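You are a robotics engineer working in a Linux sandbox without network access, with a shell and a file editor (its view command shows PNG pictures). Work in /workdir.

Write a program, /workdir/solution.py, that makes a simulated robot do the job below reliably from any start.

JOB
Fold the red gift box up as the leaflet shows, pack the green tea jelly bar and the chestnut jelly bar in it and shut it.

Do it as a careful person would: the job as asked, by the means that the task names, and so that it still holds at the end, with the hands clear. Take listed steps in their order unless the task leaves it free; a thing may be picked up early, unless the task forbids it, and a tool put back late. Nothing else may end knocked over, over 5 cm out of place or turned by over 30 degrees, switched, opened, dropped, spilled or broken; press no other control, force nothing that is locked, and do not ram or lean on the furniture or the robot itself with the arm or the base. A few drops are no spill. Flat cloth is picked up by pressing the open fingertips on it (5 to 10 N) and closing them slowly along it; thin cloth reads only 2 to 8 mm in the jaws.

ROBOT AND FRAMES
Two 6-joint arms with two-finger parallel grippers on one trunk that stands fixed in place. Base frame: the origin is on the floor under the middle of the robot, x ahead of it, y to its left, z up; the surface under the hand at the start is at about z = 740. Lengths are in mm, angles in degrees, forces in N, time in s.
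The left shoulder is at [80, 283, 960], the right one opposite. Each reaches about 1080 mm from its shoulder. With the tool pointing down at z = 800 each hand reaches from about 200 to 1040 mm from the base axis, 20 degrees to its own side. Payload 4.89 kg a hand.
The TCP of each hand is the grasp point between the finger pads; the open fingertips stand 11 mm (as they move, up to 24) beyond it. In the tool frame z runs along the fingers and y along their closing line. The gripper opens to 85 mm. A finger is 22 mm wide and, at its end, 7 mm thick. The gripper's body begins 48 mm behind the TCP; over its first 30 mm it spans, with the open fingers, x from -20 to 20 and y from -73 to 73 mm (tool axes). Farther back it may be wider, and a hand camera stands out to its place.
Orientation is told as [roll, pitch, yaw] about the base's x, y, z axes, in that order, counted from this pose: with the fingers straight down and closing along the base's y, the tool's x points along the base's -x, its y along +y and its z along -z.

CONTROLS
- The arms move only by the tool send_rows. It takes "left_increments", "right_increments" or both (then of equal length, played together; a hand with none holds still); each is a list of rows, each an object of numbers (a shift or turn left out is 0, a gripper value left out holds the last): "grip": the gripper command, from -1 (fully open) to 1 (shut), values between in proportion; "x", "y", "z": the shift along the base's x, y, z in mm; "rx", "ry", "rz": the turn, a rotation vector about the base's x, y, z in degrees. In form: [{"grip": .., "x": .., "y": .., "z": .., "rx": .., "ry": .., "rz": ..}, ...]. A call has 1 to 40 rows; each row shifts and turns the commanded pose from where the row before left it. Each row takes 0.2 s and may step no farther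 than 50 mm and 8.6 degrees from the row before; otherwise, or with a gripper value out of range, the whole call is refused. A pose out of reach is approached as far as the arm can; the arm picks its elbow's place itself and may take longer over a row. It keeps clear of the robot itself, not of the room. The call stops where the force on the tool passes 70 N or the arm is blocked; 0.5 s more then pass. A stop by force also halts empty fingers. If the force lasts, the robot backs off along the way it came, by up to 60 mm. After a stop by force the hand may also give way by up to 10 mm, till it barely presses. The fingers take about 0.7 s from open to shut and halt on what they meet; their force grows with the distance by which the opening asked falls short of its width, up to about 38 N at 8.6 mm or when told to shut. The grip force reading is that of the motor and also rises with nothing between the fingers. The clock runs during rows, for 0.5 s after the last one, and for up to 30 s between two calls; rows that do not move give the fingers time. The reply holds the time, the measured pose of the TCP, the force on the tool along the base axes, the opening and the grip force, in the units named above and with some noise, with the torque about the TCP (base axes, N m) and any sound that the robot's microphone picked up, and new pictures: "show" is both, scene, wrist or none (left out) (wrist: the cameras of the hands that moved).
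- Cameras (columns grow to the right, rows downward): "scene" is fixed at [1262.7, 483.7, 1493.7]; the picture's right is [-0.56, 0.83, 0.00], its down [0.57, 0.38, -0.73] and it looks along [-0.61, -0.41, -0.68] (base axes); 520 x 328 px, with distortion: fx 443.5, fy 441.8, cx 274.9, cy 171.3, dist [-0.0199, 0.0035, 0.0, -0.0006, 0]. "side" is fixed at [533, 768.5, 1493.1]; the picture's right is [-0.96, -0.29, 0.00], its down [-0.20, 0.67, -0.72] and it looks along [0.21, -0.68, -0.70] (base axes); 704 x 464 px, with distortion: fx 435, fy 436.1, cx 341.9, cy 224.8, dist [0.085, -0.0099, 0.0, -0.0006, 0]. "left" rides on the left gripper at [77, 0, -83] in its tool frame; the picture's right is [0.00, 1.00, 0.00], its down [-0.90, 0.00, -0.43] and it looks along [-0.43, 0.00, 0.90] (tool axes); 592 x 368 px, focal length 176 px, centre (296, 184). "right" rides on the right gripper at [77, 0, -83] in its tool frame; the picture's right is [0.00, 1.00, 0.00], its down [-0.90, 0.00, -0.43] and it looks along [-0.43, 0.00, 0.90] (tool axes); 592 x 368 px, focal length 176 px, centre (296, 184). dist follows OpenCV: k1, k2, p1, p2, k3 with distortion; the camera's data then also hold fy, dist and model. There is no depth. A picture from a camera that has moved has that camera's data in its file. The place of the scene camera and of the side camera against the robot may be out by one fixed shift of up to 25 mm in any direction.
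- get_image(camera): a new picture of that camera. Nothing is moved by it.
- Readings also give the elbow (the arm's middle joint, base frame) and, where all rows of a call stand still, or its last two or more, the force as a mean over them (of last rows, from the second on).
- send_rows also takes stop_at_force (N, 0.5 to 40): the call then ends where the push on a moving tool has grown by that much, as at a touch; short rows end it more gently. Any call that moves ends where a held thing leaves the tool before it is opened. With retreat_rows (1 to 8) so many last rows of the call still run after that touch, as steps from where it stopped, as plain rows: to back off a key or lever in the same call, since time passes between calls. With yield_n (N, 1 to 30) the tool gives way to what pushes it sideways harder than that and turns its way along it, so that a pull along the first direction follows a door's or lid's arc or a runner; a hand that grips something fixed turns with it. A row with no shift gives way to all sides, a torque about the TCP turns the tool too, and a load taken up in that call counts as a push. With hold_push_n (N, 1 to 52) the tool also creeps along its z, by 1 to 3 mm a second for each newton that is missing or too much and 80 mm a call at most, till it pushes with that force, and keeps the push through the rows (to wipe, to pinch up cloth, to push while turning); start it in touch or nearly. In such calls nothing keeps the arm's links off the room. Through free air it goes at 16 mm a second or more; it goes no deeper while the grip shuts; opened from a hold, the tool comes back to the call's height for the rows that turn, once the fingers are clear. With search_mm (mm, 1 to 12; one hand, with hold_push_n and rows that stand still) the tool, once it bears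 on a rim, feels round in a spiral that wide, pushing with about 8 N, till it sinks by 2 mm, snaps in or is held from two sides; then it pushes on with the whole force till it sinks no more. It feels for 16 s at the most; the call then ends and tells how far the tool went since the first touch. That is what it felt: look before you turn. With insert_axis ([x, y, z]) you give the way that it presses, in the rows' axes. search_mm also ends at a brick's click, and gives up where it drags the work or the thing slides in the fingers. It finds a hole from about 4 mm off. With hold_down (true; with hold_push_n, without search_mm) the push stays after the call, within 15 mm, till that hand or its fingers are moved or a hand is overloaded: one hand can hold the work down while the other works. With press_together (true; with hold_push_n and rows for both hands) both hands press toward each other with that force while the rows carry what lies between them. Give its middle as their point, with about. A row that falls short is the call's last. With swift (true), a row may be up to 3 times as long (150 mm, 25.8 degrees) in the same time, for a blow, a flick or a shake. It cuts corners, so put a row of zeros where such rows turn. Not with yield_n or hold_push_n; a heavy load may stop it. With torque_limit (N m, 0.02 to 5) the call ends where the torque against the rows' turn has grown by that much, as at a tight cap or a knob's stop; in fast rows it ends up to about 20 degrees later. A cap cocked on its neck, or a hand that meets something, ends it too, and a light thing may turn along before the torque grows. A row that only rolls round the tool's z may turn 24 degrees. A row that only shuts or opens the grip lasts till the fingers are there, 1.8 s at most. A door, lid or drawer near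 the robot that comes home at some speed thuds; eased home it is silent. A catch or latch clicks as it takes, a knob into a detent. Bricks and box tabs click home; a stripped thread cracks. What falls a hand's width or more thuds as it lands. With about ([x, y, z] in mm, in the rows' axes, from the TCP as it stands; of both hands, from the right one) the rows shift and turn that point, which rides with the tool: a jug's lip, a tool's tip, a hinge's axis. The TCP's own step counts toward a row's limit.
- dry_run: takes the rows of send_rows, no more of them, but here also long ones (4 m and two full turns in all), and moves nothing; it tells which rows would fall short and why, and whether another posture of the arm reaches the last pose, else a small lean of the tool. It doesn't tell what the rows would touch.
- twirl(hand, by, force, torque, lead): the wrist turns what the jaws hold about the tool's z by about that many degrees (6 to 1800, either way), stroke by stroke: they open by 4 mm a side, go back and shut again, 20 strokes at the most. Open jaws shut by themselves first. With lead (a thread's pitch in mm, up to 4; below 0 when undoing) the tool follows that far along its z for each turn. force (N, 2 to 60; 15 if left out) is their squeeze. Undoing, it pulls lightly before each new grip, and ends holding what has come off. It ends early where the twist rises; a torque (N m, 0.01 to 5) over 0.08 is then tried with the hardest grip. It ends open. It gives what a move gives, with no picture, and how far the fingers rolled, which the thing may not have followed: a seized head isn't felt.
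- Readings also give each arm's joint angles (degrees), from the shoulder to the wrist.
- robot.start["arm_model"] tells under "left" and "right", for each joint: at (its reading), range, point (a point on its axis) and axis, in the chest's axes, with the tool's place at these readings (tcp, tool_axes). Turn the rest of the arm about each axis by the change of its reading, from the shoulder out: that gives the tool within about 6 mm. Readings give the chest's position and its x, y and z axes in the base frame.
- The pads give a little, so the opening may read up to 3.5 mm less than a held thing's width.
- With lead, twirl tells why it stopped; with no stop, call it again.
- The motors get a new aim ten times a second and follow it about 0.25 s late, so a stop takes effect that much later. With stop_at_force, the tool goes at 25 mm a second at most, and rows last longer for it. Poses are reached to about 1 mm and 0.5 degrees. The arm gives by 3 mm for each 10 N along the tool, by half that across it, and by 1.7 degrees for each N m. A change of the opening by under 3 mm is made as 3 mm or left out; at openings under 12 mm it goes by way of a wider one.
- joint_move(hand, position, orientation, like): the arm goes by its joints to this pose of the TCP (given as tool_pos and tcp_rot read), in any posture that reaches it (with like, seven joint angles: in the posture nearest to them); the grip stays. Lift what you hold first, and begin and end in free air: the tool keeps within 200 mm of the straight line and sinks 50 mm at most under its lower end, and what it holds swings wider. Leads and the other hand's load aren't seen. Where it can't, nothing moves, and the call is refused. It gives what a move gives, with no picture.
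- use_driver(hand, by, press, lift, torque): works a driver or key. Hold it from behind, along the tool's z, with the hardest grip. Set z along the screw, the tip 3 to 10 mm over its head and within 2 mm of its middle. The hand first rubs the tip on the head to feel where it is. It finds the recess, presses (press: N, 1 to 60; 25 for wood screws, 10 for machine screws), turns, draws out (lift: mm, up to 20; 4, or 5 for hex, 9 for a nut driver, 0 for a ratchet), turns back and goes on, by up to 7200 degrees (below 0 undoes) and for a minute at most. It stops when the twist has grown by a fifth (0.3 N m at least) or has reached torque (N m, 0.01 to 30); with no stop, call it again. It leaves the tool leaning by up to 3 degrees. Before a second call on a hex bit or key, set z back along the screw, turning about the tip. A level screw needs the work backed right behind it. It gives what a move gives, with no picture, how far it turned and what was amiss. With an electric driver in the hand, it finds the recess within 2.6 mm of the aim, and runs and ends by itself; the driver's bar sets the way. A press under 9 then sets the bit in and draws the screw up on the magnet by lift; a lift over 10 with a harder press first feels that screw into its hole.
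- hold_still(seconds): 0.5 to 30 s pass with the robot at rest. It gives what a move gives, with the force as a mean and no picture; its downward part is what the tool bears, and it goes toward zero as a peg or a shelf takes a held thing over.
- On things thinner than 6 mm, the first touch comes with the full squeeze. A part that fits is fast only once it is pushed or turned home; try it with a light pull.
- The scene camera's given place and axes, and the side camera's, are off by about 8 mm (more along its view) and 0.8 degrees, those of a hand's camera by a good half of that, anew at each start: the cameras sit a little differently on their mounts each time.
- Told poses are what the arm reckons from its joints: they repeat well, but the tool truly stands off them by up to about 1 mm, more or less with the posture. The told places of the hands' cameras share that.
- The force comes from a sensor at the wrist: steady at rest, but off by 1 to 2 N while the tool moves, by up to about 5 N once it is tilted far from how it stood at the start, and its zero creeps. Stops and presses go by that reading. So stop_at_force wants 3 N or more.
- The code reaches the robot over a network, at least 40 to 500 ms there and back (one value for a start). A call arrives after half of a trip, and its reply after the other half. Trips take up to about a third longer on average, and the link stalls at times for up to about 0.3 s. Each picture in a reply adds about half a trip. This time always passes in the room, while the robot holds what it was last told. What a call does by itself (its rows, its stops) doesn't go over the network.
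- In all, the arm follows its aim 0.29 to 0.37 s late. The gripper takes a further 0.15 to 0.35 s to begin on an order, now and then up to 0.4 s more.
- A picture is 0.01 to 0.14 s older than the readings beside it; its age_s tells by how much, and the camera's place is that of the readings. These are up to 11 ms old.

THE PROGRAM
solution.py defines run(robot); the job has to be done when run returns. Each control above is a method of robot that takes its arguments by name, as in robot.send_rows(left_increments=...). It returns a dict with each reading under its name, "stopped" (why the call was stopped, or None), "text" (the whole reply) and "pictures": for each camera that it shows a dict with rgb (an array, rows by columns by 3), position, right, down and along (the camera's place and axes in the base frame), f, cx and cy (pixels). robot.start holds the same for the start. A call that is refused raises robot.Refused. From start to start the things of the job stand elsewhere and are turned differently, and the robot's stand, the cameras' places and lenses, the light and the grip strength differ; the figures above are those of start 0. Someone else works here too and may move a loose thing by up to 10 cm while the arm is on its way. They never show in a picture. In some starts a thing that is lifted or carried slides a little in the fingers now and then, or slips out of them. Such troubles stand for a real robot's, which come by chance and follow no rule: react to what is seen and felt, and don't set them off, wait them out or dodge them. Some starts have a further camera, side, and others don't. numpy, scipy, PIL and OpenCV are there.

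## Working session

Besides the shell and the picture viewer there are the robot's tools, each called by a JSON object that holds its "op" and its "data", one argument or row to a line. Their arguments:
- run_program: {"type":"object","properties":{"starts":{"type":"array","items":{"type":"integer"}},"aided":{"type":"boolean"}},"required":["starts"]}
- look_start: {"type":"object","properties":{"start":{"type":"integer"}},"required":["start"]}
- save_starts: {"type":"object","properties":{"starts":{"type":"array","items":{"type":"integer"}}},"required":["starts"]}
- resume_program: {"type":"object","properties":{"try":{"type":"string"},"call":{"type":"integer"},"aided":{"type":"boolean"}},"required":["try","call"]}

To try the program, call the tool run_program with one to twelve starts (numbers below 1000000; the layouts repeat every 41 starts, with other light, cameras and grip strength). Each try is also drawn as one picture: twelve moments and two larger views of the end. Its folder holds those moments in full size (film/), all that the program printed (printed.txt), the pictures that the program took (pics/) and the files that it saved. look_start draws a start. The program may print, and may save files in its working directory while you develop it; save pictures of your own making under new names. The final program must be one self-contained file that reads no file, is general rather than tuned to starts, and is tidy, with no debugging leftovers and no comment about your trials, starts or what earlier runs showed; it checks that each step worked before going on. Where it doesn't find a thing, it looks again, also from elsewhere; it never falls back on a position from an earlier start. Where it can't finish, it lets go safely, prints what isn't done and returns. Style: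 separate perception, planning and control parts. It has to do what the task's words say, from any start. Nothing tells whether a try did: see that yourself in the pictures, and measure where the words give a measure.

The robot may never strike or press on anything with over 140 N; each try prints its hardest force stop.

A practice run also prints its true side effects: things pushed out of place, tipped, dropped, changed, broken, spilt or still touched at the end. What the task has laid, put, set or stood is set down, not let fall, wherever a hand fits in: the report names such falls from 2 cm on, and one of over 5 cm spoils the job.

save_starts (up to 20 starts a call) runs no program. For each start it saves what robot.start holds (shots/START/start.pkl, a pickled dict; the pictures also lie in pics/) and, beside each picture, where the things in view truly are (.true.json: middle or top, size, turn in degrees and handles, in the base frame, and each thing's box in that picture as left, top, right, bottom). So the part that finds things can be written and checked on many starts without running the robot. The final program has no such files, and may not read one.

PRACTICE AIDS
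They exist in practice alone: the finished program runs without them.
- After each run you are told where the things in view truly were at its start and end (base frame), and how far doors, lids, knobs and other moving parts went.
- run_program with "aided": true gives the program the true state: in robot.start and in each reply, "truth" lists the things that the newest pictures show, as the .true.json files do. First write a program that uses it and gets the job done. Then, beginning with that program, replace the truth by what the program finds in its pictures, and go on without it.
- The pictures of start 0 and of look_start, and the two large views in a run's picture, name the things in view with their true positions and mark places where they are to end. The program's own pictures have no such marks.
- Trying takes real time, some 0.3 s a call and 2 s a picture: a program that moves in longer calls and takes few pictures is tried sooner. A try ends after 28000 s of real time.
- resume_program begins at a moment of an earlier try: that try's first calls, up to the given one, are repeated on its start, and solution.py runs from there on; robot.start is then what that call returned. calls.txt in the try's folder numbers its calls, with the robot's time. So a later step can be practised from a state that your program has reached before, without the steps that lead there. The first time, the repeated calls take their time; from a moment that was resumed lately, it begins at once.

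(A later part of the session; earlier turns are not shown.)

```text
truly, at the start (base frame, mm): red gift box middle [791.0, -21.0, 741.0], turned 37.0 degrees; green tea jelly bar middle [911.0, 293.0, 751.0], turned 13.0 degrees; red gift box inside top [790.0, -20.0, 742.0], turned 37.0 degrees; chestnut jelly bar middle [622.0, -242.0, 751.0], turned -127.0 degrees; red gift box left side middle [697.0, -91.0, 741.0], turned to -0.0 degrees (shut 90.0, open 0.0); red gift box left back ear middle [643.0, -19.0, 741.0], turned to 0.0 degrees (shut 90.0, open 0.0); red gift box left front ear middle [752.0, -164.0, 741.0], turned to -0.0 degrees (shut 90.0, open 0.0); red gift box lid flap middle [635.0, 188.0, 741.0], turned to -0.0 degrees (shut 90.0, open 0.0); red gift box left lid wing middle [597.0, 60.0, 741.0], turned to 0.0 degrees (shut 90.0, open 0.0); red gift box lid middle [685.0, 122.0, 741.0], turned to 0.0 degrees (shut 90.0, open 0.0); red gift box right lid wing middle [769.0, 188.0, 741.0], turned to 0.0 degrees (shut 90.0, open 0.0); red gift box back wall middle [737.0, 52.0, 741.0], turned to -0.0 degrees (shut 90.0, open 0.0); red gift box front wall middle [845.0, -94.0, 741.0], turned to -0.0 degrees (shut 90.0, open 0.0); red gift box wall top middle [862.0, -117.0, 741.0], turned to -0.0 degrees (shut 90.0, open 0.0); red gift box right back ear middle [831.0, 121.0, 741.0], turned to 0.0 degrees (shut 90.0, open 0.0); red gift box inner wall middle [878.0, -139.0, 741.0], turned to -0.0 degrees (shut 90.0, open 0.0)
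truly, at the end (base frame, mm): red gift box middle [564.0, -2.0, 741.0], turned -91.0 degrees; green tea jelly bar middle [566.0, 34.0, 753.0], turned 89.0 degrees; red gift box inside top [565.0, -2.0, 742.0], turned -91.0 degrees; chestnut jelly bar middle [560.0, -35.0, 753.0], turned -91.0 degrees; red gift box right lid wing middle [564.0, -90.0, 773.0], turned to 88.0 degrees (shut 90.0, open 0.0); red gift box right back ear middle [624.0, -66.0, 767.0], turned to 90.6 degrees (shut 90.0, open 0.0); red gift box left lid wing middle [567.0, 87.0, 773.0], turned to 88.0 degrees (shut 90.0, open 0.0); red gift box right side middle [562.0, -93.0, 767.0], turned to 89.3 degrees (shut 90.0, open 0.0); red gift box left back ear middle [627.0, 61.0, 767.0], turned to 90.6 degrees (shut 90.0, open 0.0); red gift box left side middle [566.0, 90.0, 767.0], turned to 89.3 degrees (shut 90.0, open 0.0); red gift box lid middle [569.0, -2.0, 792.0], turned to 92.1 degrees (shut 90.0, open 0.0); red gift box back wall middle [629.0, -3.0, 767.0], turned to 88.5 degrees (shut 90.0, open 0.0); red gift box right front ear middle [500.0, -62.0, 767.0], turned to 89.6 degrees (shut 90.0, open 0.0); red gift box left front ear middle [503.0, 62.0, 767.0], turned to 89.6 degrees (shut 90.0, open 0.0); red gift box wall top middle [501.0, 0.0, 793.0], turned to 86.5 degrees (shut 90.0, open 0.0)
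truly, parts that move: red gift box left side turns from 90 (shut) to 0 (open) degrees: -0 at the start, -0.1 to 89.3 on the way, 89.3 at the end; red gift box left back ear turns from 90 (shut) to 0 (open) degrees: 0 at the start, -33.2 to 90.6 on the way, 90.6 at the end; red gift box left front ear turns from 90 (shut) to 0 (open) degrees: -0 at the start, -32.1 to 140.6 on the way, 89.6 at the end; red gift box lid flap turns from 90 (shut) to 0 (open) degrees: -0 at the start, -0 to 109.2 on the way, 87.9 at the end; red gift box left lid wing turns from 90 (shut) to 0 (open) degrees: 0 at the start, 0 to 88 on the way, 88 at the end; red gift box lid turns from 90 (shut) to 0 (open) degrees: 0 at the start, -1.6 to 92.1 on the way, 92.1 at the end; red gift box right lid wing turns from 90 (shut) to 0 (open) degrees: 0 at the start, 0 to 90.3 on the way, 88 at the end; red gift box back wall turns from 90 (shut) to 0 (open) degrees: -0 at the start, -0.6 to 90.5 on the way, 88.5 at the end
The box is folded, both bars are in it and the lid is shut.

start 3032: the program ran to its end; ended at 636 s after 313 calls; force stops 0; side effects: none; picture: runs/092_start3032/film.png
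truly, at the start (base frame, mm): red gift box middle [745.0, -8.0, 741.0], turned -178.0 degrees; green tea jelly bar middle [807.0, 307.0, 751.0], turned 35.0 degrees; red gift box inside top [745.0, -10.0, 742.0], turned -178.0 degrees; chestnut jelly bar middle [535.0, -218.0, 751.0], turned 72.0 degrees; red gift box right lid wing middle [644.0, -193.0, 741.0], turned to 0.0 degrees (shut 90.0, open 0.0); red gift box inner wall middle [740.0, 139.0, 741.0], turned to -0.0 degrees (shut 90.0, open 0.0); red gift box lid flap middle [754.0, -269.0, 741.0], turned to -0.0 degrees (shut 90.0, open 0.0); red gift box right back ear middle [631.0, -102.0, 741.0], turned to 0.0 degrees (shut 90.0, open 0.0); red gift box lid middle [751.0, -186.0, 741.0], turned to 0.0 degrees (shut 90.0, open 0.0); red gift box wall top middle [741.0, 111.0, 741.0], turned to -0.0 degrees (shut 90.0, open 0.0); red gift box front wall middle [742.0, 82.0, 741.0], turned to -0.0 degrees (shut 90.0, open 0.0); red gift box right front ear middle [625.0, 79.0, 741.0], turned to -0.0 degrees (shut 90.0, open 0.0); red gift box back wall middle [748.0, -99.0, 741.0], turned to -0.0 degrees (shut 90.0, open 0.0); red gift box right side middle [628.0, -12.0, 741.0], turned to -0.0 degrees (shut 90.0, open 0.0); red gift box left front ear middle [858.0, 87.0, 741.0], turned to -0.0 degrees (shut 90.0, open 0.0); red gift box left lid wing middle [858.0, -186.0, 741.0], turned to 0.0 degrees (shut 90.0, open 0.0)
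truly, at the end (base frame, mm): red gift box middle [565.0, -2.0, 741.0], turned -93.0 degrees; green tea jelly bar middle [569.0, 34.0, 753.0], turned 87.0 degrees; red gift box inside top [566.0, -2.0, 742.0], turned -93.0 degrees; chestnut jelly bar middle [565.0, -37.0, 753.0], turned 87.0 degrees; red gift box left lid wing middle [572.0, 86.0, 772.0], turned to 88.0 degrees (shut 90.0, open 0.0); red gift box right lid wing middle [563.0, -90.0, 772.0], turned to 88.0 degrees (shut 90.0, open 0.0); red gift box right back ear middle [624.0, -69.0, 767.0], turned to 89.8 degrees (shut 90.0, open 0.0); red gift box left side middle [570.0, 89.0, 767.0], turned to 89.3 degrees (shut 90.0, open 0.0); red gift box left back ear middle [631.0, 58.0, 767.0], turned to 89.8 degrees (shut 90.0, open 0.0); red gift box right side middle [560.0, -93.0, 767.0], turned to 89.3 degrees (shut 90.0, open 0.0); red gift box lid middle [571.0, -2.0, 792.0], turned to 92.8 degrees (shut 90.0, open 0.0); red gift box back wall middle [631.0, -5.0, 767.0], turned to 87.9 degrees (shut 90.0, open 0.0); red gift box left front ear middle [506.0, 63.0, 767.0], turned to 89.6 degrees (shut 90.0, open 0.0); red gift box right front ear middle [500.0, -60.0, 767.0], turned to 89.6 degrees (shut 90.0, open 0.0); red gift box wall top middle [503.0, 2.0, 793.0], turned to 88.1 degrees (shut 90.0, open 0.0)
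truly, parts that move: red gift box right lid wing turns from 90 (shut) to 0 (open) degrees: 0 at the start, 0 to 90.1 on the way, 88 at the end; red gift box inner wall turns from 90 (shut) to 0 (open) degrees: -0 at the start, -0 to 124.7 on the way, 91.1 at the end; red gift box lid flap turns from 90 (shut) to 0 (open) degrees: -0 at the start, -0 to 107.7 on the way, 87.1 at the end; red gift box right back ear turns from 90 (shut) to 0 (open) degrees: 0 at the start, -34.9 to 90.7 on the way, 89.8 at the end; red gift box lid turns from 90 (shut) to 0 (open) degrees: 0 at the start, -1.2 to 92.8 on the way, 92.8 at the end; red gift box wall top turns from 90 (shut) to 0 (open) degrees: -0 at the start, -0.5 to 89.9 on the way, 88.1 at the end; red gift box front wall turns from 90 (shut) to 0 (open) degrees: -0 at the start, -0.1 to 90.5 on the way, 89.5 at the end; red gift box right front ear turns from 90 (shut) to 0 (open) degrees: -0 at the start, -32.7 to 139.3 on the way, 89.6 at the end
The box is folded, both bars are in it and the lid is shut.

start 3033: the program ran to its end; ended at 586 s after 275 calls; force stops 0; side effects: none; picture: runs/092_start3033/film.png
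truly, at the start (base frame, mm): red gift box middle [680.0, -22.0, 741.0], turned -20.0 degrees; green tea jelly bar middle [876.0, 300.0, 751.0], turned 86.0 degrees; red gift box inside top [681.0, -21.0, 742.0], turned -20.0 degrees; chestnut jelly bar middle [632.0, -352.0, 751.0], turned -160.0 degrees; red gift box left lid wing middle [642.0, 185.0, 741.0], turned to 0.0 degrees (shut 90.0, open 0.0); red gift box left back ear middle [602.0, 103.0, 741.0], turned to 0.0 degrees (shut 90.0, open 0.0); red gift box inner wall middle [629.0, -160.0, 741.0], turned to -0.0 degrees (shut 90.0, open 0.0); red gift box lid middle [742.0, 145.0, 741.0], turned to 0.0 degrees (shut 90.0, open 0.0); red gift box left side middle [570.0, 19.0, 741.0], turned to -0.0 degrees (shut 90.0, open 0.0); red gift box wall top middle [639.0, -134.0, 741.0], turned to -0.0 degrees (shut 90.0, open 0.0); red gift box back wall middle [711.0, 63.0, 741.0], turned to -0.0 degrees (shut 90.0, open 0.0); red gift box lid flap middle [770.0, 223.0, 741.0], turned to -0.0 degrees (shut 90.0, open 0.0); red gift box front wall middle [649.0, -107.0, 741.0], turned to -0.0 degrees (shut 90.0, open 0.0); red gift box right front ear middle [758.0, -148.0, 741.0], turned to -0.0 degrees (shut 90.0, open 0.0); red gift box left front ear middle [539.0, -67.0, 741.0], turned to -0.0 degrees (shut 90.0, open 0.0); red gift box right lid wing middle [843.0, 111.0, 741.0], turned to 0.0 degrees (shut 90.0, open 0.0)
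truly, at the end (base frame, mm): red gift box middle [564.0, -1.0, 741.0], turned -87.0 degrees; green tea jelly bar middle [563.0, 34.0, 753.0], turned 93.0 degrees; red gift box inside top [565.0, -1.0, 742.0], turned -87.0 degrees; chestnut jelly bar middle [568.0, -37.0, 753.0], turned 93.0 degrees; red gift box left back ear middle [623.0, 65.0, 767.0], turned to 89.6 degrees (shut 90.0, open 0.0); red gift box right back ear middle [629.0, -62.0, 767.0], turned to 89.5 degrees (shut 90.0, open 0.0); red gift box right lid wing middle [570.0, -89.0, 772.0], turned to 88.0 degrees (shut 90.0, open 0.0); red gift box left lid wing middle [562.0, 87.0, 772.0], turned to 88.0 degrees (shut 90.0, open 0.0); red gift box right side middle [568.0, -93.0, 767.0], turned to 89.3 degrees (shut 90.0, open 0.0); red gift box left side middle [559.0, 90.0, 767.0], turned to 89.3 degrees (shut 90.0, open 0.0); red gift box lid middle [569.0, -1.0, 792.0], turned to 93.0 degrees (shut 90.0, open 0.0); red gift box back wall middle [629.0, 2.0, 767.0], turned to 87.7 degrees (shut 90.0, open 0.0)
truly, parts that move: red gift box left lid wing turns from 90 (shut) to 0 (open) degrees: 0 at the start, 0 to 88 on the way, 88 at the end; red gift box left back ear turns from 90 (shut) to 0 (open) degrees: 0 at the start, -35.1 to 90.1 on the way, 89.6 at the end; red gift box inner wall turns from 90 (shut) to 0 (open) degrees: -0 at the start, -0 to 124.2 on the way, 92.3 at the end; red gift box lid turns from 90 (shut) to 0 (open) degrees: 0 at the start, -1.3 to 93 on the way, 93 at the end; red gift box left side turns from 90 (shut) to 0 (open) degrees: -0 at the start, -0 to 89.3 on the way, 89.3 at the end; red gift box wall top turns from 90 (shut) to 0 (open) degrees: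 -0 at the start, -0 to 88.7 on the way, 86.9 at the end; red gift box back wall turns from 90 (shut) to 0 (open) degrees: -0 at the start, -0.4 to 90.5 on the way, 87.7 at the end; red gift box lid flap turns from 90 (shut) to 0 (open) degrees: -0 at the start, -0 to 106.8 on the way, 86.8 at the end
The box is folded, both bars are in it and the lid is shut.

start 3034: the program ran to its end; ended at 621 s after 286 calls; force stops 0; side effects: none; picture: runs/092_start3034/film.png
truly, at the start (base frame, mm): red gift box middle [637.0, 124.0, 741.0], turned -113.0 degrees; green tea jelly bar middle [737.0, 449.0, 751.0], turned -138.0 degrees; red gift box inside top [638.0, 124.0, 742.0], turned -113.0 degrees; chestnut jelly bar middle [839.0, -317.0, 751.0], turned -84.0 degrees; red gift box left front ear middle [598.0, 267.0, 741.0], turned to -0.0 degrees (shut 90.0, open 0.0); red gift box left side middle [682.0, 232.0, 741.0], turned to -0.0 degrees (shut 90.0, open 0.0); red gift box right lid wing middle [762.0, -45.0, 741.0], turned to 0.0 degrees (shut 90.0, open 0.0); red gift box left back ear middle [765.0, 197.0, 741.0], turned to 0.0 degrees (shut 90.0, open 0.0); red gift box right back ear middle [674.0, -19.0, 741.0], turned to 0.0 degrees (shut 90.0, open 0.0); red gift box front wall middle [553.0, 159.0, 741.0], turned to -0.0 degrees (shut 90.0, open 0.0); red gift box wall top middle [527.0, 170.0, 741.0], turned to -0.0 degrees (shut 90.0, open 0.0); red gift box inner wall middle [501.0, 181.0, 741.0], turned to -0.0 degrees (shut 90.0, open 0.0); red gift box right side middle [591.0, 16.0, 741.0], turned to -0.0 degrees (shut 90.0, open 0.0); red gift box back wall middle [720.0, 89.0, 741.0], turned to -0.0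 degrees (shut 90.0, open 0.0); red gift box left lid wing middle [845.0, 152.0, 741.0], turned to 0.0 degrees (shut 90.0, open 0.0); red gift box lid middle [801.0, 55.0, 741.0], turned to 0.0 degrees (shut 90.0, open 0.0)
truly, at the end (base frame, mm): red gift box middle [565.0, -3.0, 741.0], turned -91.0 degrees; green tea jelly bar middle [570.0, 36.0, 753.0], turned -91.0 degrees; red gift box inside top [566.0, -3.0, 742.0], turned -91.0 degrees; chestnut jelly bar middle [564.0, -37.0, 753.0], turned -91.0 degrees; red gift box right lid wing middle [566.0, -91.0, 772.0], turned to 88.0 degrees (shut 90.0, open 0.0); red gift box left lid wing middle [570.0, 86.0, 772.0], turned to 88.0 degrees (shut 90.0, open 0.0); red gift box right back ear middle [626.0, -67.0, 767.0], turned to 89.6 degrees (shut 90.0, open 0.0); red gift box right side middle [563.0, -94.0, 767.0], turned to 89.3 degrees (shut 90.0, open 0.0); red gift box left back ear middle [629.0, 60.0, 767.0], turned to 89.6 degrees (shut 90.0, open 0.0); red gift box left side middle [567.0, 89.0, 767.0], turned to 89.3 degrees (shut 90.0, open 0.0); red gift box lid middle [571.0, -3.0, 792.0], turned to 93.1 degrees (shut 90.0, open 0.0); red gift box back wall middle [631.0, -4.0, 767.0], turned to 87.7 degrees (shut 90.0, open 0.0); red gift box right front ear middle [501.0, -63.0, 767.0], turned to 89.6 degrees (shut 90.0, open 0.0); red gift box left front ear middle [504.0, 61.0, 767.0], turned to 89.6 degrees (shut 90.0, open 0.0); red gift box wall top middle [503.0, -1.0, 793.0], turned to 86.7 degrees (shut 90.0, open 0.0)
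truly, parts that move: red gift box left front ear turns from 90 (shut) to 0 (open) degrees: -0 at the start, -32.2 to 140.6 on the way, 89.6 at the end; red gift box left side turns from 90 (shut) to 0 (open) degrees: -0 at the start, -0 to 90 on the way, 89.3 at the end; red gift box right lid wing turns from 90 (shut) to 0 (open) degrees: 0 at the start, 0 to 90.3 on the way, 88 at the end; red gift box left back ear turns from 90 (shut) to 0 (open) degrees: 0 at the start, -33.6 to 90.1 on the way, 89.6 at the end; red gift box right back ear turns from 90 (shut) to 0 (open) degrees: 0 at the start, -34.6 to 90.1 on the way, 89.6 at the end; red gift box front wall turns from 90 (shut) to 0 (open) degrees: -0 at the start, -0.1 to 90.5 on the way, 89.5 at the end; red gift box wall top turns from 90 (shut) to 0 (open) degrees: -0 at the start, -0 to 88.4 on the way, 86.7 at the end; red gift box inner wall turns from 90 (shut) to 0 (open) degrees: -0 at the start, -0 to 124.4 on the way, 92.5 at the end
The box is folded, both bars are in it and the lid is shut.

start 3035: the program ran to its end; ended at 606 s after 314 calls; force stops 0; side effects: none; picture: runs/092_start3035/film.png
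truly, at the start (base frame, mm): red gift box middle [577.0, -78.0, 741.0], turned 119.0 degrees; green tea jelly bar middle [592.0, 280.0, 751.0], turned -162.0 degrees; red gift box inside top [576.0, -79.0, 742.0], turned 119.0 degrees; chestnut jelly bar middle [812.0, -312.0, 751.0], turned 91.0 degrees; red gift box right front ear middle [602.0, 68.0, 741.0], turned to -0.0 degrees (shut 90.0, open 0.0); red gift box right side middle [521.0, 24.0, 741.0], turned to -0.0 degrees (shut 90.0, open 0.0); red gift box left lid wing middle [470.0, -259.0, 741.0], turned to 0.0 degrees (shut 90.0, open 0.0); red gift box right back ear middle [442.0, -19.0, 741.0], turned to 0.0 degrees (shut 90.0, open 0.0); red gift box left back ear middle [555.0, -224.0, 741.0], turned to 0.0 degrees (shut 90.0, open 0.0); red gift box front wall middle [657.0, -35.0, 741.0], turned to -0.0 degrees (shut 90.0, open 0.0); red gift box wall top middle [682.0, -21.0, 741.0], turned to -0.0 degrees (shut 90.0, open 0.0); red gift box inner wall middle [706.0, -8.0, 741.0], turned to -0.0 degrees (shut 90.0, open 0.0); red gift box lid middle [422.0, -164.0, 741.0], turned to 0.0 degrees (shut 90.0, open 0.0); red gift box left side middle [634.0, -181.0, 741.0], turned to -0.0 degrees (shut 90.0, open 0.0); red gift box lid flap middle [349.0, -204.0, 741.0], turned to -0.0 degrees (shut 90.0, open 0.0); red gift box back wall middle [498.0, -122.0, 741.0], turned to -0.0 degrees (shut 90.0, open 0.0)
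truly, at the end (base frame, mm): red gift box middle [570.0, -4.0, 741.0], turned -93.0 degrees; red gift box inside top [571.0, -4.0, 742.0], turned -93.0 degrees; chestnut jelly bar middle [570.0, -40.0, 753.0], turned 86.0 degrees; red gift box right lid wing middle [565.0, -92.0, 773.0], turned to 88.0 degrees (shut 90.0, open 0.0); red gift box left lid wing middle [576.0, 84.0, 773.0], turned to 88.0 degrees (shut 90.0, open 0.0); red gift box right side middle [564.0, -95.0, 767.0], turned to 89.2 degrees (shut 90.0, open 0.0); red gift box left side middle [575.0, 87.0, 767.0], turned to 89.2 degrees (shut 90.0, open 0.0); red gift box right back ear middle [628.0, -71.0, 767.0], turned to 89.6 degrees (shut 90.0, open 0.0); red gift box lid middle [574.0, -4.0, 792.0], turned to 91.4 degrees (shut 90.0, open 0.0); red gift box left front ear middle [511.0, 62.0, 767.0], turned to 89.6 degrees (shut 90.0, open 0.0); red gift box left back ear middle [635.0, 56.0, 767.0], turned to 89.8 degrees (shut 90.0, open 0.0); red gift box wall top middle [507.0, 0.0, 793.0], turned to 87.7 degrees (shut 90.0, open 0.0); red gift box back wall middle [634.0, -8.0, 767.0], turned to 89.3 degrees (shut 90.0, open 0.0); red gift box lid flap middle [513.0, -1.0, 770.0], turned to 88.7 degrees (shut 90.0, open 0.0); red gift box inner wall middle [510.0, 0.0, 767.0], turned to 91.5 degrees (shut 90.0, open 0.0); red gift box front wall middle [505.0, 0.0, 767.0], turned to 89.5 degrees (shut 90.0, open 0.0)
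truly, parts that move: red gift box right front ear turns from 90 (shut) to 0 (open) degrees: -0 at the start, -33 to 138.5 on the way, 89.6 at the end; red gift box right side turns from 90 (shut) to 0 (open) degrees: -0 at the start, -0 to 89.2 on the way, 89.2 at the end; red gift box left lid wing turns from 90 (shut) to 0 (open) degrees: 0 at the start, 0 to 88 on the way, 88 at the end; red gift box right back ear turns from 90 (shut) to 0 (open) degrees: 0 at the start, -36 to 90.1 on the way, 89.6 at the end; red gift box left back ear turns from 90 (shut) to 0 (open) degrees: 0 at the start, -35.4 to 90.1 on the way, 89.8 at the end; red gift box front wall turns from 90 (shut) to 0 (open) degrees: -0 at the start, -0.1 to 90.5 on the way, 89.5 at the end; red gift box wall top turns from 90 (shut) to 0 (open) degrees: -0 at the start, -0 to 89.4 on the way, 87.7 at the end; red gift box inner wall turns from 90 (shut) to 0 (open) degrees: -0 at the start, -0.1 to 125.2 on the way, 91.5 at the end
The box is folded, both bars are in it and the lid is shut.

start 3036: the program ran to its end; ended at 660 s after 331 calls; force stops 0; side effects: none; picture: runs/092_start3036/film.png
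truly, at the start (base frame, mm): red gift box middle [671.0, 177.0, 741.0], turned 145.0 degrees; green tea jelly bar middle [503.0, 429.0, 751.0], turned 132.0 degrees; red gift box inside top [670.0, 176.0, 742.0], turned 145.0 degrees; chestnut jelly bar middle [753.0, -145.0, 751.0], turned -171.0 degrees; red gift box left lid wing middle [656.0, -33.0, 741.0], turned to 0.0 degrees (shut 90.0, open 0.0); red gift box lid flap middle [522.0, -37.0, 741.0], turned to -0.0 degrees (shut 90.0, open 0.0); red gift box left back ear middle [716.0, 37.0, 741.0], turned to 0.0 degrees (shut 90.0, open 0.0); red gift box lid middle [570.0, 31.0, 741.0], turned to 0.0 degrees (shut 90.0, open 0.0); red gift box back wall middle [619.0, 103.0, 741.0], turned to -0.0 degrees (shut 90.0, open 0.0); red gift box right front ear middle [627.0, 319.0, 741.0], turned to -0.0 degrees (shut 90.0, open 0.0); red gift box inner wall middle [754.0, 298.0, 741.0], turned to -0.0 degrees (shut 90.0, open 0.0); red gift box wall top middle [739.0, 275.0, 741.0], turned to -0.0 degrees (shut 90.0, open 0.0); gift box leaflet middle [956.0, 10.0, 873.0], turned -100.0 degrees; red gift box left side middle [767.0, 111.0, 741.0], turned to -0.0 degrees (shut 90.0, open 0.0); red gift box front wall middle [722.0, 252.0, 741.0], turned to -0.0 degrees (shut 90.0, open 0.0); red gift box right lid wing middle [480.0, 89.0, 741.0], turned to 0.0 degrees (shut 90.0, open 0.0)
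truly, at the end (base frame, mm): red gift box middle [570.0, -5.0, 741.0], turned -94.0 degrees; green tea jelly bar middle [575.0, 32.0, 753.0], turned 86.0 degrees; red gift box inside top [571.0, -5.0, 742.0], turned -94.0 degrees; chestnut jelly bar middle [571.0, -41.0, 753.0], turned 85.0 degrees; red gift box right lid wing middle [566.0, -93.0, 772.0], turned to 88.0 degrees (shut 90.0, open 0.0); red gift box left lid wing middle [579.0, 83.0, 772.0], turned to 88.0 degrees (shut 90.0, open 0.0); red gift box right side middle [563.0, -96.0, 767.0], turned to 89.3 degrees (shut 90.0, open 0.0); red gift box left side middle [577.0, 86.0, 767.0], turned to 89.3 degrees (shut 90.0, open 0.0); red gift box right back ear middle [627.0, -73.0, 767.0], turned to 89.6 degrees (shut 90.0, open 0.0); red gift box lid middle [575.0, -6.0, 792.0], turned to 93.1 degrees (shut 90.0, open 0.0); red gift box left front ear middle [512.0, 61.0, 767.0], turned to 89.6 degrees (shut 90.0, open 0.0); red gift box right front ear middle [503.0, -62.0, 767.0], turned to 89.6 degrees (shut 90.0, open 0.0); red gift box left back ear middle [637.0, 53.0, 767.0], turned to 89.6 degrees (shut 90.0, open 0.0); red gift box wall top middle [507.0, -1.0, 793.0], turned to 87.6 degrees (shut 90.0, open 0.0); red gift box back wall middle [635.0, -10.0, 767.0], turned to 87.7 degrees (shut 90.0, open 0.0); red gift box lid flap middle [514.0, -1.0, 769.0], turned to 86.7 degrees (shut 90.0, open 0.0)
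truly, parts that move: red gift box left lid wing turns from 90 (shut) to 0 (open) degrees: 0 at the start, 0 to 88 on the way, 88 at the end; red gift box lid flap turns from 90 (shut) to 0 (open) degrees: -0 at the start, -0 to 108 on the way, 86.7 at the end; red gift box left back ear turns from 90 (shut) to 0 (open) degrees: 0 at the start, -35.9 to 90.1 on the way, 89.6 at the end; red gift box lid turns from 90 (shut) to 0 (open) degrees: 0 at the start, -1.5 to 93.1 on the way, 93.1 at the end; red gift box back wall turns from 90 (shut) to 0 (open) degrees: -0 at the start, -0.2 to 90.5 on the way, 87.7 at the end; red gift box right front ear turns from 90 (shut) to 0 (open) degrees: -0 at the start, -33.2 to 140.9 on the way, 89.6 at the end; red gift box inner wall turns from 90 (shut) to 0 (open) degrees: -0 at the start, -0 to 106.9 on the way, 91.6 at the end; red gift box wall top turns from 90 (shut) to 0 (open) degrees: -0 at the start, -0 to 97.6 on the way, 87.6 at the end
Backing off: the arm met something: stopped in row 9 (right hand): the held thing left the tool; the commanded pose is now the measured one
The box is folded, both bars are in it and the lid is shut.

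start 3037: the program ran to its end; ended at 714 s after 332 calls; force stops 0; side effects: none; picture: runs/092_start3037/film.png
truly, at the start (base frame, mm): red gift box middle [607.0, -129.0, 741.0], turned 16.0 degrees; green tea jelly bar middle [590.0, 303.0, 751.0], turned 134.0 degrees; red gift box inside top [607.0, -128.0, 742.0], turned 16.0 degrees; chestnut jelly bar middle [511.0, -358.0, 751.0], turned -42.0 degrees; red gift box inner wall middle [647.0, -271.0, 741.0], turned to -0.0 degrees (shut 90.0, open 0.0); red gift box left front ear middle [520.0, -249.0, 741.0], turned to -0.0 degrees (shut 90.0, open 0.0); red gift box right lid wing middle [661.0, 74.0, 741.0], turned to 0.0 degrees (shut 90.0, open 0.0); red gift box wall top middle [640.0, -244.0, 741.0], turned to -0.0 degrees (shut 90.0, open 0.0); red gift box lid flap middle [537.0, 122.0, 741.0], turned to -0.0 degrees (shut 90.0, open 0.0); red gift box front wall middle [632.0, -216.0, 741.0], turned to -0.0 degrees (shut 90.0, open 0.0); red gift box lid middle [559.0, 42.0, 741.0], turned to 0.0 degrees (shut 90.0, open 0.0); red gift box right back ear middle [695.0, -11.0, 741.0], turned to 0.0 degrees (shut 90.0, open 0.0); red gift box left side middle [495.0, -161.0, 741.0], turned to -0.0 degrees (shut 90.0, open 0.0); red gift box back wall middle [583.0, -42.0, 741.0], turned to -0.0 degrees (shut 90.0, open 0.0); gift box leaflet middle [944.0, 31.0, 873.0], turned -106.0 degrees; red gift box right front ear middle [745.0, -185.0, 741.0], turned to -0.0 degrees (shut 90.0, open 0.0)
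truly, at the end (base frame, mm): red gift box middle [553.0, 37.0, 741.0], turned -93.0 degrees; green tea jelly bar middle [555.0, 71.0, 753.0], turned 87.0 degrees; red gift box inside top [554.0, 36.0, 742.0], turned -93.0 degrees; chestnut jelly bar middle [555.0, 0.0, 753.0], turned -93.0 degrees; red gift box left lid wing middle [560.0, 125.0, 773.0], turned to 88.0 degrees (shut 90.0, open 0.0); red gift box left side middle [558.0, 128.0, 767.0], turned to 89.3 degrees (shut 90.0, open 0.0); red gift box left back ear middle [619.0, 97.0, 767.0], turned to 89.6 degrees (shut 90.0, open 0.0); red gift box lid middle [559.0, 36.0, 792.0], turned to 92.7 degrees (shut 90.0, open 0.0); red gift box right lid wing middle [551.0, -52.0, 773.0], turned to 88.0 degrees (shut 90.0, open 0.0); red gift box left front ear middle [494.0, 101.0, 767.0], turned to 89.6 degrees (shut 90.0, open 0.0); red gift box wall top middle [491.0, 40.0, 793.0], turned to 85.7 degrees (shut 90.0, open 0.0); red gift box right side middle [549.0, -55.0, 767.0], turned to 89.3 degrees (shut 90.0, open 0.0); red gift box back wall middle [619.0, 33.0, 767.0], turned to 87.8 degrees (shut 90.0, open 0.0); red gift box right back ear middle [613.0, -30.0, 767.0], turned to 89.6 degrees (shut 90.0, open 0.0); red gift box lid flap middle [497.0, 39.0, 770.0], turned to 87.2 degrees (shut 90.0, open 0.0); red gift box inner wall middle [494.0, 39.0, 768.0], turned to 93.5 degrees (shut 90.0, open 0.0)
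truly, parts that move: red gift box inner wall turns from 90 (shut) to 0 (open) degrees: -0 at the start, -0.1 to 123.5 on the way, 93.5 at the end; red gift box left front ear turns from 90 (shut) to 0 (open) degrees: -0 at the start, -32.7 to 140.2 on the way, 89.6 at the end; red gift box right lid wing turns from 90 (shut) to 0 (open) degrees: 0 at the start, 0 to 89.6 on the way, 88 at the end; red gift box wall top turns from 90 (shut) to 0 (open) degrees: -0 at the start, -0 to 87.4 on the way, 85.7 at the end; red gift box lid flap turns from 90 (shut) to 0 (open) degrees: -0 at the start, -0 to 106.5 on the way, 87.2 at the end; red gift box front wall turns from 90 (shut) to 0 (open) degrees: -0 at the start, -0.1 to 90.5 on the way, 89.5 at the end; red gift box lid turns from 90 (shut) to 0 (open) degrees: 0 at the start, -1.5 to 92.7 on the way, 92.7 at the end; red gift box right back ear turns from 90 (shut) to 0 (open) degrees: 0 at the start, -34.6 to 90.1 on the way, 89.6 at the end
The box is folded, both bars are in it and the lid is shut.

start 3038: the program ran to its end; ended at 704 s after 326 calls; force stops 0; side effects: none; picture: runs/092_start3038/film.png
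truly, at the start (base frame, mm): red gift box middle [791.0, 100.0, 741.0], turned 93.0 degrees; green tea jelly bar middle [771.0, 308.0, 751.0], turned 107.0 degrees; red gift box inside top [790.0, 100.0, 742.0], turned 93.0 degrees; chestnut jelly bar middle [803.0, -213.0, 751.0], turned -154.0 degrees; red gift box left lid wing middle [617.0, -17.0, 741.0], turned to 0.0 degrees (shut 90.0, open 0.0); red gift box left back ear middle [708.0, -21.0, 741.0], turned to 0.0 degrees (shut 90.0, open 0.0); red gift box lid flap middle [531.0, 86.0, 741.0], turned to -0.0 degrees (shut 90.0, open 0.0); red gift box right lid wing middle [605.0, 197.0, 741.0], turned to 0.0 degrees (shut 90.0, open 0.0); red gift box right back ear middle [695.0, 212.0, 741.0], turned to 0.0 degrees (shut 90.0, open 0.0); red gift box lid middle [614.0, 90.0, 741.0], turned to 0.0 degrees (shut 90.0, open 0.0); red gift box right side middle [785.0, 217.0, 741.0], turned to -0.0 degrees (shut 90.0, open 0.0); red gift box back wall middle [701.0, 95.0, 741.0], turned to -0.0 degrees (shut 90.0, open 0.0); red gift box left side middle [798.0, -16.0, 741.0], turned to -0.0 degrees (shut 90.0, open 0.0)
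truly, at the end (base frame, mm): red gift box middle [563.0, -1.0, 741.0], turned -92.0 degrees; green tea jelly bar middle [568.0, 34.0, 753.0], turned 88.0 degrees; red gift box inside top [565.0, -1.0, 742.0], turned -92.0 degrees; chestnut jelly bar middle [563.0, -36.0, 753.0], turned 88.0 degrees; red gift box right back ear middle [624.0, -67.0, 767.0], turned to 89.9 degrees (shut 90.0, open 0.0); red gift box left back ear middle [628.0, 60.0, 767.0], turned to 89.9 degrees (shut 90.0, open 0.0); red gift box left lid wing middle [568.0, 87.0, 773.0], turned to 88.0 degrees (shut 90.0, open 0.0); red gift box right lid wing middle [563.0, -90.0, 773.0], turned to 88.0 degrees (shut 90.0, open 0.0); red gift box left side middle [566.0, 90.0, 767.0], turned to 89.2 degrees (shut 90.0, open 0.0); red gift box right side middle [560.0, -93.0, 767.0], turned to 89.2 degrees (shut 90.0, open 0.0); red gift box lid middle [569.0, -2.0, 793.0], turned to 92.3 degrees (shut 90.0, open 0.0); red gift box back wall middle [629.0, -3.0, 767.0], turned to 88.0 degrees (shut 90.0, open 0.0)
truly, parts that move: red gift box left lid wing turns from 90 (shut) to 0 (open) degrees: 0 at the start, 0 to 88 on the way, 88 at the end; red gift box left back ear turns from 90 (shut) to 0 (open) degrees: 0 at the start, -33.7 to 90.1 on the way, 89.9 at the end; red gift box lid flap turns from 90 (shut) to 0 (open) degrees: -0 at the start, -0 to 107.5 on the way, 87.6 at the end; red gift box right lid wing turns from 90 (shut) to 0 (open) degrees: 0 at the start, 0 to 90.1 on the way, 88 at the end; red gift box right back ear turns from 90 (shut) to 0 (open) degrees: 0 at the start, -32.8 to 90.1 on the way, 89.9 at the end; red gift box lid turns from 90 (shut) to 0 (open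) degrees: 0 at the start, -1.3 to 92.3 on the way, 92.3 at the end; red gift box right side turns from 90 (shut) to 0 (open) degrees: -0 at the start, -0 to 89.2 on the way, 89.2 at the end; red gift box back wall turns from 90 (shut) to 0 (open) degrees: -0 at the start, -0.5 to 90.5 on the way, 88 at the end
The box is folded, both bars are in it and the lid is shut.

start 3039: the program ran to its end; ended at 682 s after 317 calls; force stops 0; side effects: none; picture: runs/092_start3039/film.png
truly, at the start (base frame, mm): red gift box middle [714.0, -118.0, 741.0], turned 114.0 degrees; green tea jelly bar middle [615.0, 281.0, 751.0], turned -61.0 degrees; red gift box inside top [713.0, -118.0, 742.0], turned 114.0 degrees; chestnut jelly bar middle [753.0, -346.0, 751.0], turned -105.0 degrees; red gift box left lid wing middle [591.0, -289.0, 741.0], turned to 0.0 degrees (shut 90.0, open 0.0); red gift box left back ear middle [679.0, -261.0, 741.0], turned to 0.0 degrees (shut 90.0, open 0.0); green plug middle [780.0, -636.0, 747.0], turned -90.0 degrees; red gift box left side middle [761.0, -225.0, 741.0], turned to -0.0 degrees (shut 90.0, open 0.0); red gift box lid middle [551.0, -189.0, 741.0], turned to 0.0 degrees (shut 90.0, open 0.0); red gift box lid flap middle [475.0, -223.0, 741.0], turned to -0.0 degrees (shut 90.0, open 0.0); red gift box back wall middle [631.0, -154.0, 741.0], turned to -0.0 degrees (shut 90.0, open 0.0); red gift box right front ear middle [750.0, 26.0, 741.0], turned to -0.0 degrees (shut 90.0, open 0.0); red gift box left front ear middle [845.0, -187.0, 741.0], turned to -0.0 degrees (shut 90.0, open 0.0); red gift box right side middle [666.0, -10.0, 741.0], turned to -0.0 degrees (shut 90.0, open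 0.0); red gift box right lid wing middle [505.0, -93.0, 741.0], turned to 0.0 degrees (shut 90.0, open 0.0)
truly, at the end (base frame, mm): red gift box middle [563.0, -3.0, 741.0], turned -93.0 degrees; green tea jelly bar middle [569.0, 36.0, 753.0], turned -92.0 degrees; red gift box inside top [564.0, -3.0, 742.0], turned -93.0 degrees; chestnut jelly bar middle [562.0, -36.0, 753.0], turned -92.0 degrees; red gift box right lid wing middle [561.0, -91.0, 772.0], turned to 88.0 degrees (shut 90.0, open 0.0); red gift box left lid wing middle [569.0, 85.0, 772.0], turned to 88.0 degrees (shut 90.0, open 0.0); red gift box left side middle [567.0, 89.0, 767.0], turned to 89.3 degrees (shut 90.0, open 0.0); red gift box right side middle [559.0, -94.0, 767.0], turned to 89.3 degrees (shut 90.0, open 0.0); red gift box right back ear middle [622.0, -69.0, 767.0], turned to 89.6 degrees (shut 90.0, open 0.0); red gift box left back ear middle [628.0, 58.0, 767.0], turned to 89.6 degrees (shut 90.0, open 0.0); red gift box lid middle [568.0, -3.0, 792.0], turned to 92.9 degrees (shut 90.0, open 0.0); red gift box left front ear middle [503.0, 62.0, 767.0], turned to 89.6 degrees (shut 90.0, open 0.0); red gift box right front ear middle [498.0, -62.0, 767.0], turned to 89.6 degrees (shut 90.0, open 0.0); red gift box wall top middle [500.0, 0.0, 793.0], turned to 87.6 degrees (shut 90.0, open 0.0); red gift box back wall middle [628.0, -6.0, 767.0], turned to 87.7 degrees (shut 90.0, open 0.0); red gift box lid flap middle [507.0, 0.0, 769.0], turned to 86.9 degrees (shut 90.0, open 0.0)
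truly, parts that move: red gift box left lid wing turns from 90 (shut) to 0 (open) degrees: 0 at the start, 0 to 88 on the way, 88 at the end; red gift box left back ear turns from 90 (shut) to 0 (open) degrees: 0 at the start, -34.9 to 90.1 on the way, 89.6 at the end; red gift box left side turns from 90 (shut) to 0 (open) degrees: -0 at the start, -0 to 89.3 on the way, 89.3 at the end; red gift box lid turns from 90 (shut) to 0 (open) degrees: 0 at the start, -1.3 to 92.9 on the way, 92.9 at the end; red gift box lid flap turns from 90 (shut) to 0 (open) degrees: -0 at the start, -0 to 106.9 on the way, 86.9 at the end; red gift box back wall turns from 90 (shut) to 0 (open) degrees: -0 at the start, -0.6 to 90.5 on the way, 87.7 at the end; red gift box right front ear turns from 90 (shut) to 0 (open) degrees: -0 at the start, -32 to 139.9 on the way, 89.6 at the end; red gift box left front ear turns from 90 (shut) to 0 (open) degrees: -0 at the start, -32.7 to 140.2 on the way, 89.6 at the end
The box is folded, both bars are in it and the lid is shut.
```

```bash
cd /workdir; cmp solution.py dev/solution_091.py && echo same; ls runs/092_start3035 runs/092_start3035/pics | tail -60; ls runs/092_start3036
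```

```text
same
251_right.json
251_right.png
256_right.json
256_right.png
268_left.json
268_left.png
269_right.json
269_right.png
272_right.json
272_right.png
277_right.json
277_right.png
287_left.json
287_left.png
288_right.json
288_right.png
290_left.json
290_left.png
291_right.json
291_right.png
293_left.json
293_left.png
294_right.json
294_right.png
298_left.json
298_left.png
300_left.json
300_left.png
310_left.json
310_left.png
311_right.json
311_right.png
315_left.json
315_left.png
317_left.json
317_left.png
318_right.json
318_right.png
321_right.json
321_right.png
323_right.json
323_right.png
334_left.json
334_left.png
335_right.json
335_right.png
338_right.json
338_right.png
340_left.json
340_left.png
341_right.json
341_right.png
355_left.json
355_left.png
356_right.json
356_right.png
358_left.json
358_left.png
359_right.json
359_right.png
calls.txt
film
film.png
pics
printed.txt
solution.py
```

```bash
cd /workdir; cat runs/092_start3035/printed.txt; echo ------; cat runs/092_start3036/printed.txt; ls runs/092_start3035/film
```

```text
The box is folded, both bars are in it and the lid is shut.
------
Backing off: the arm met something: stopped in row 9 (right hand): the held thing left the tool; the commanded pose is now the measured one
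The box is folded, both bars are in it and the lid is shut.
00_0s.png
01_25s.png
02_46s.png
03_83s.png
04_112s.png
05_142s.png
06_180s.png
07_233s.png
08_294s.png
09_394s.png
10_494s.png
11_606s.png
```

View /workdir/runs/092_start3035/pics/323_right.png

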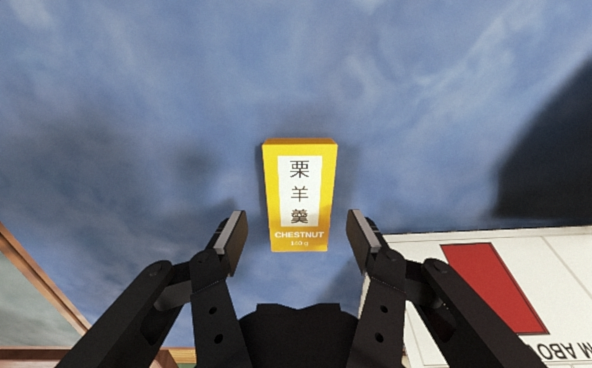

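View /workdir/runs/092_start3036/film.png

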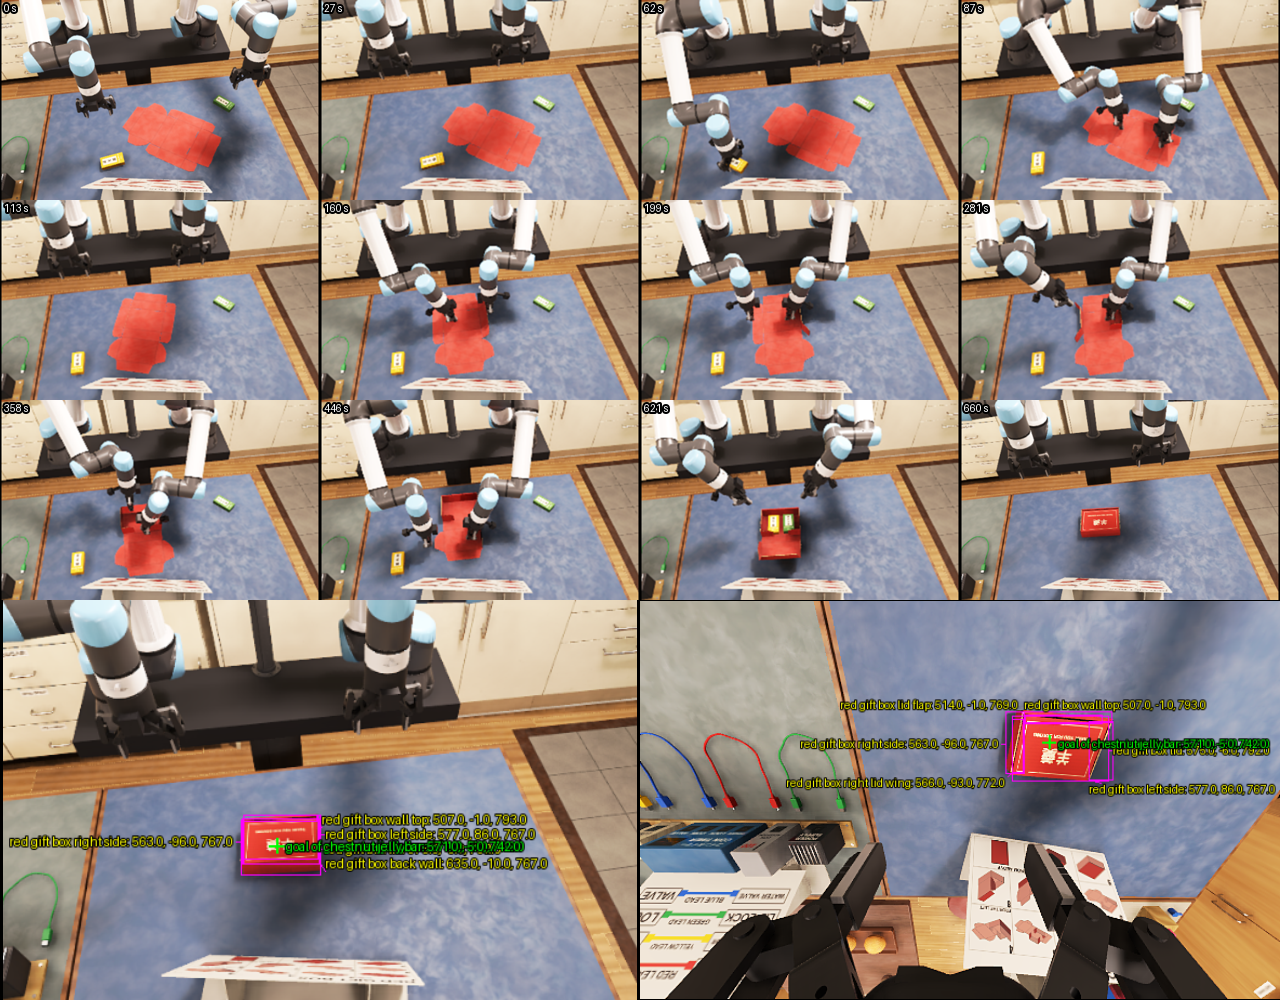

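View /workdir/runs/092_start3035/pics/338_right.png

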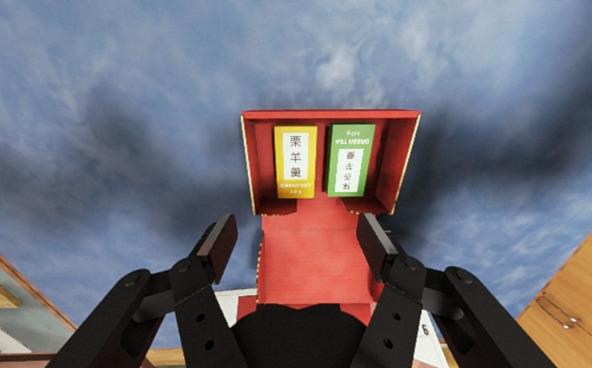

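View /workdir/runs/092_start3035/film.png

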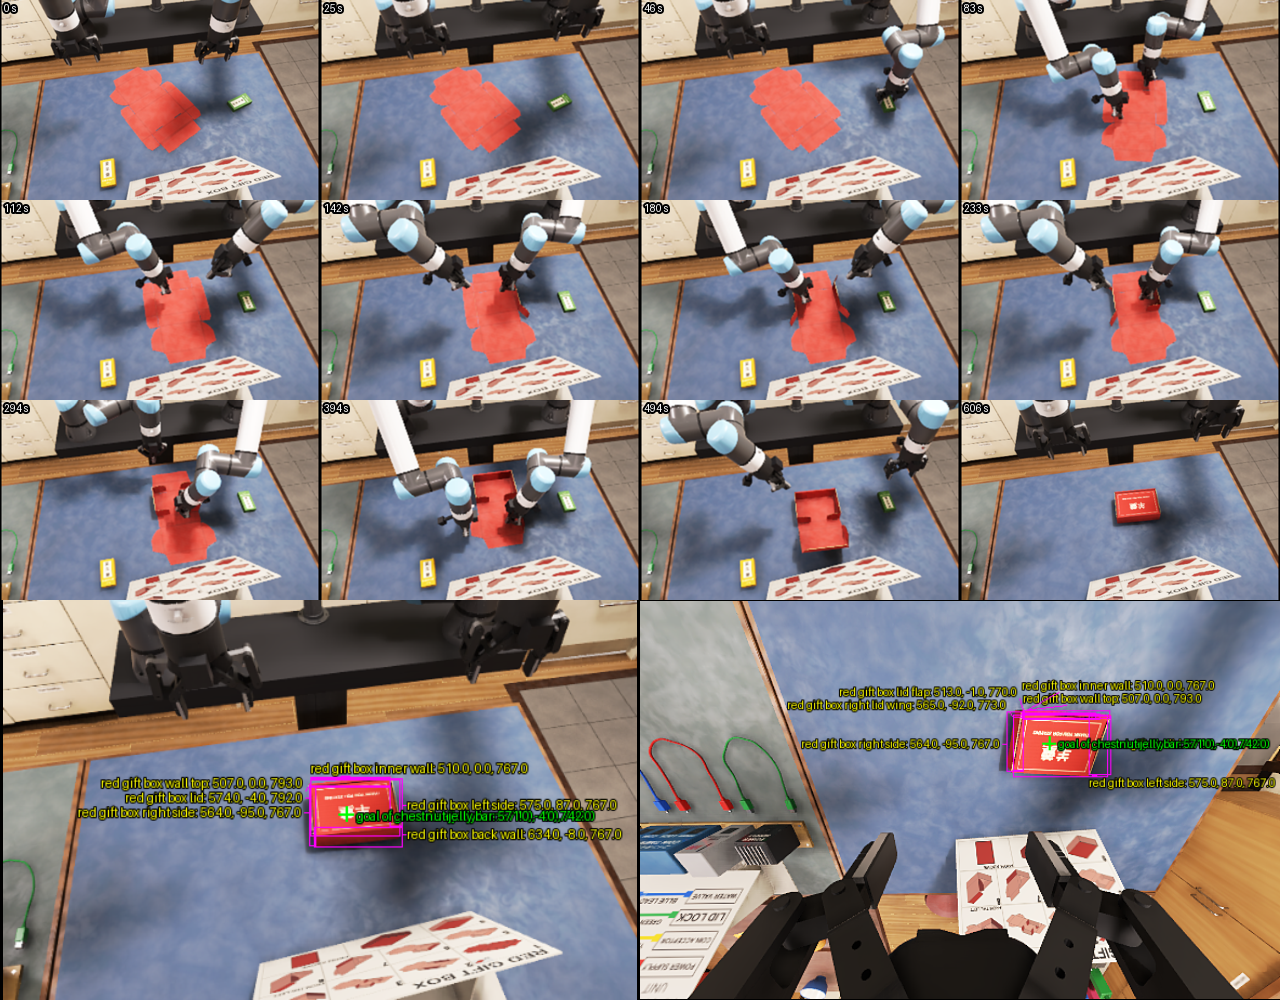

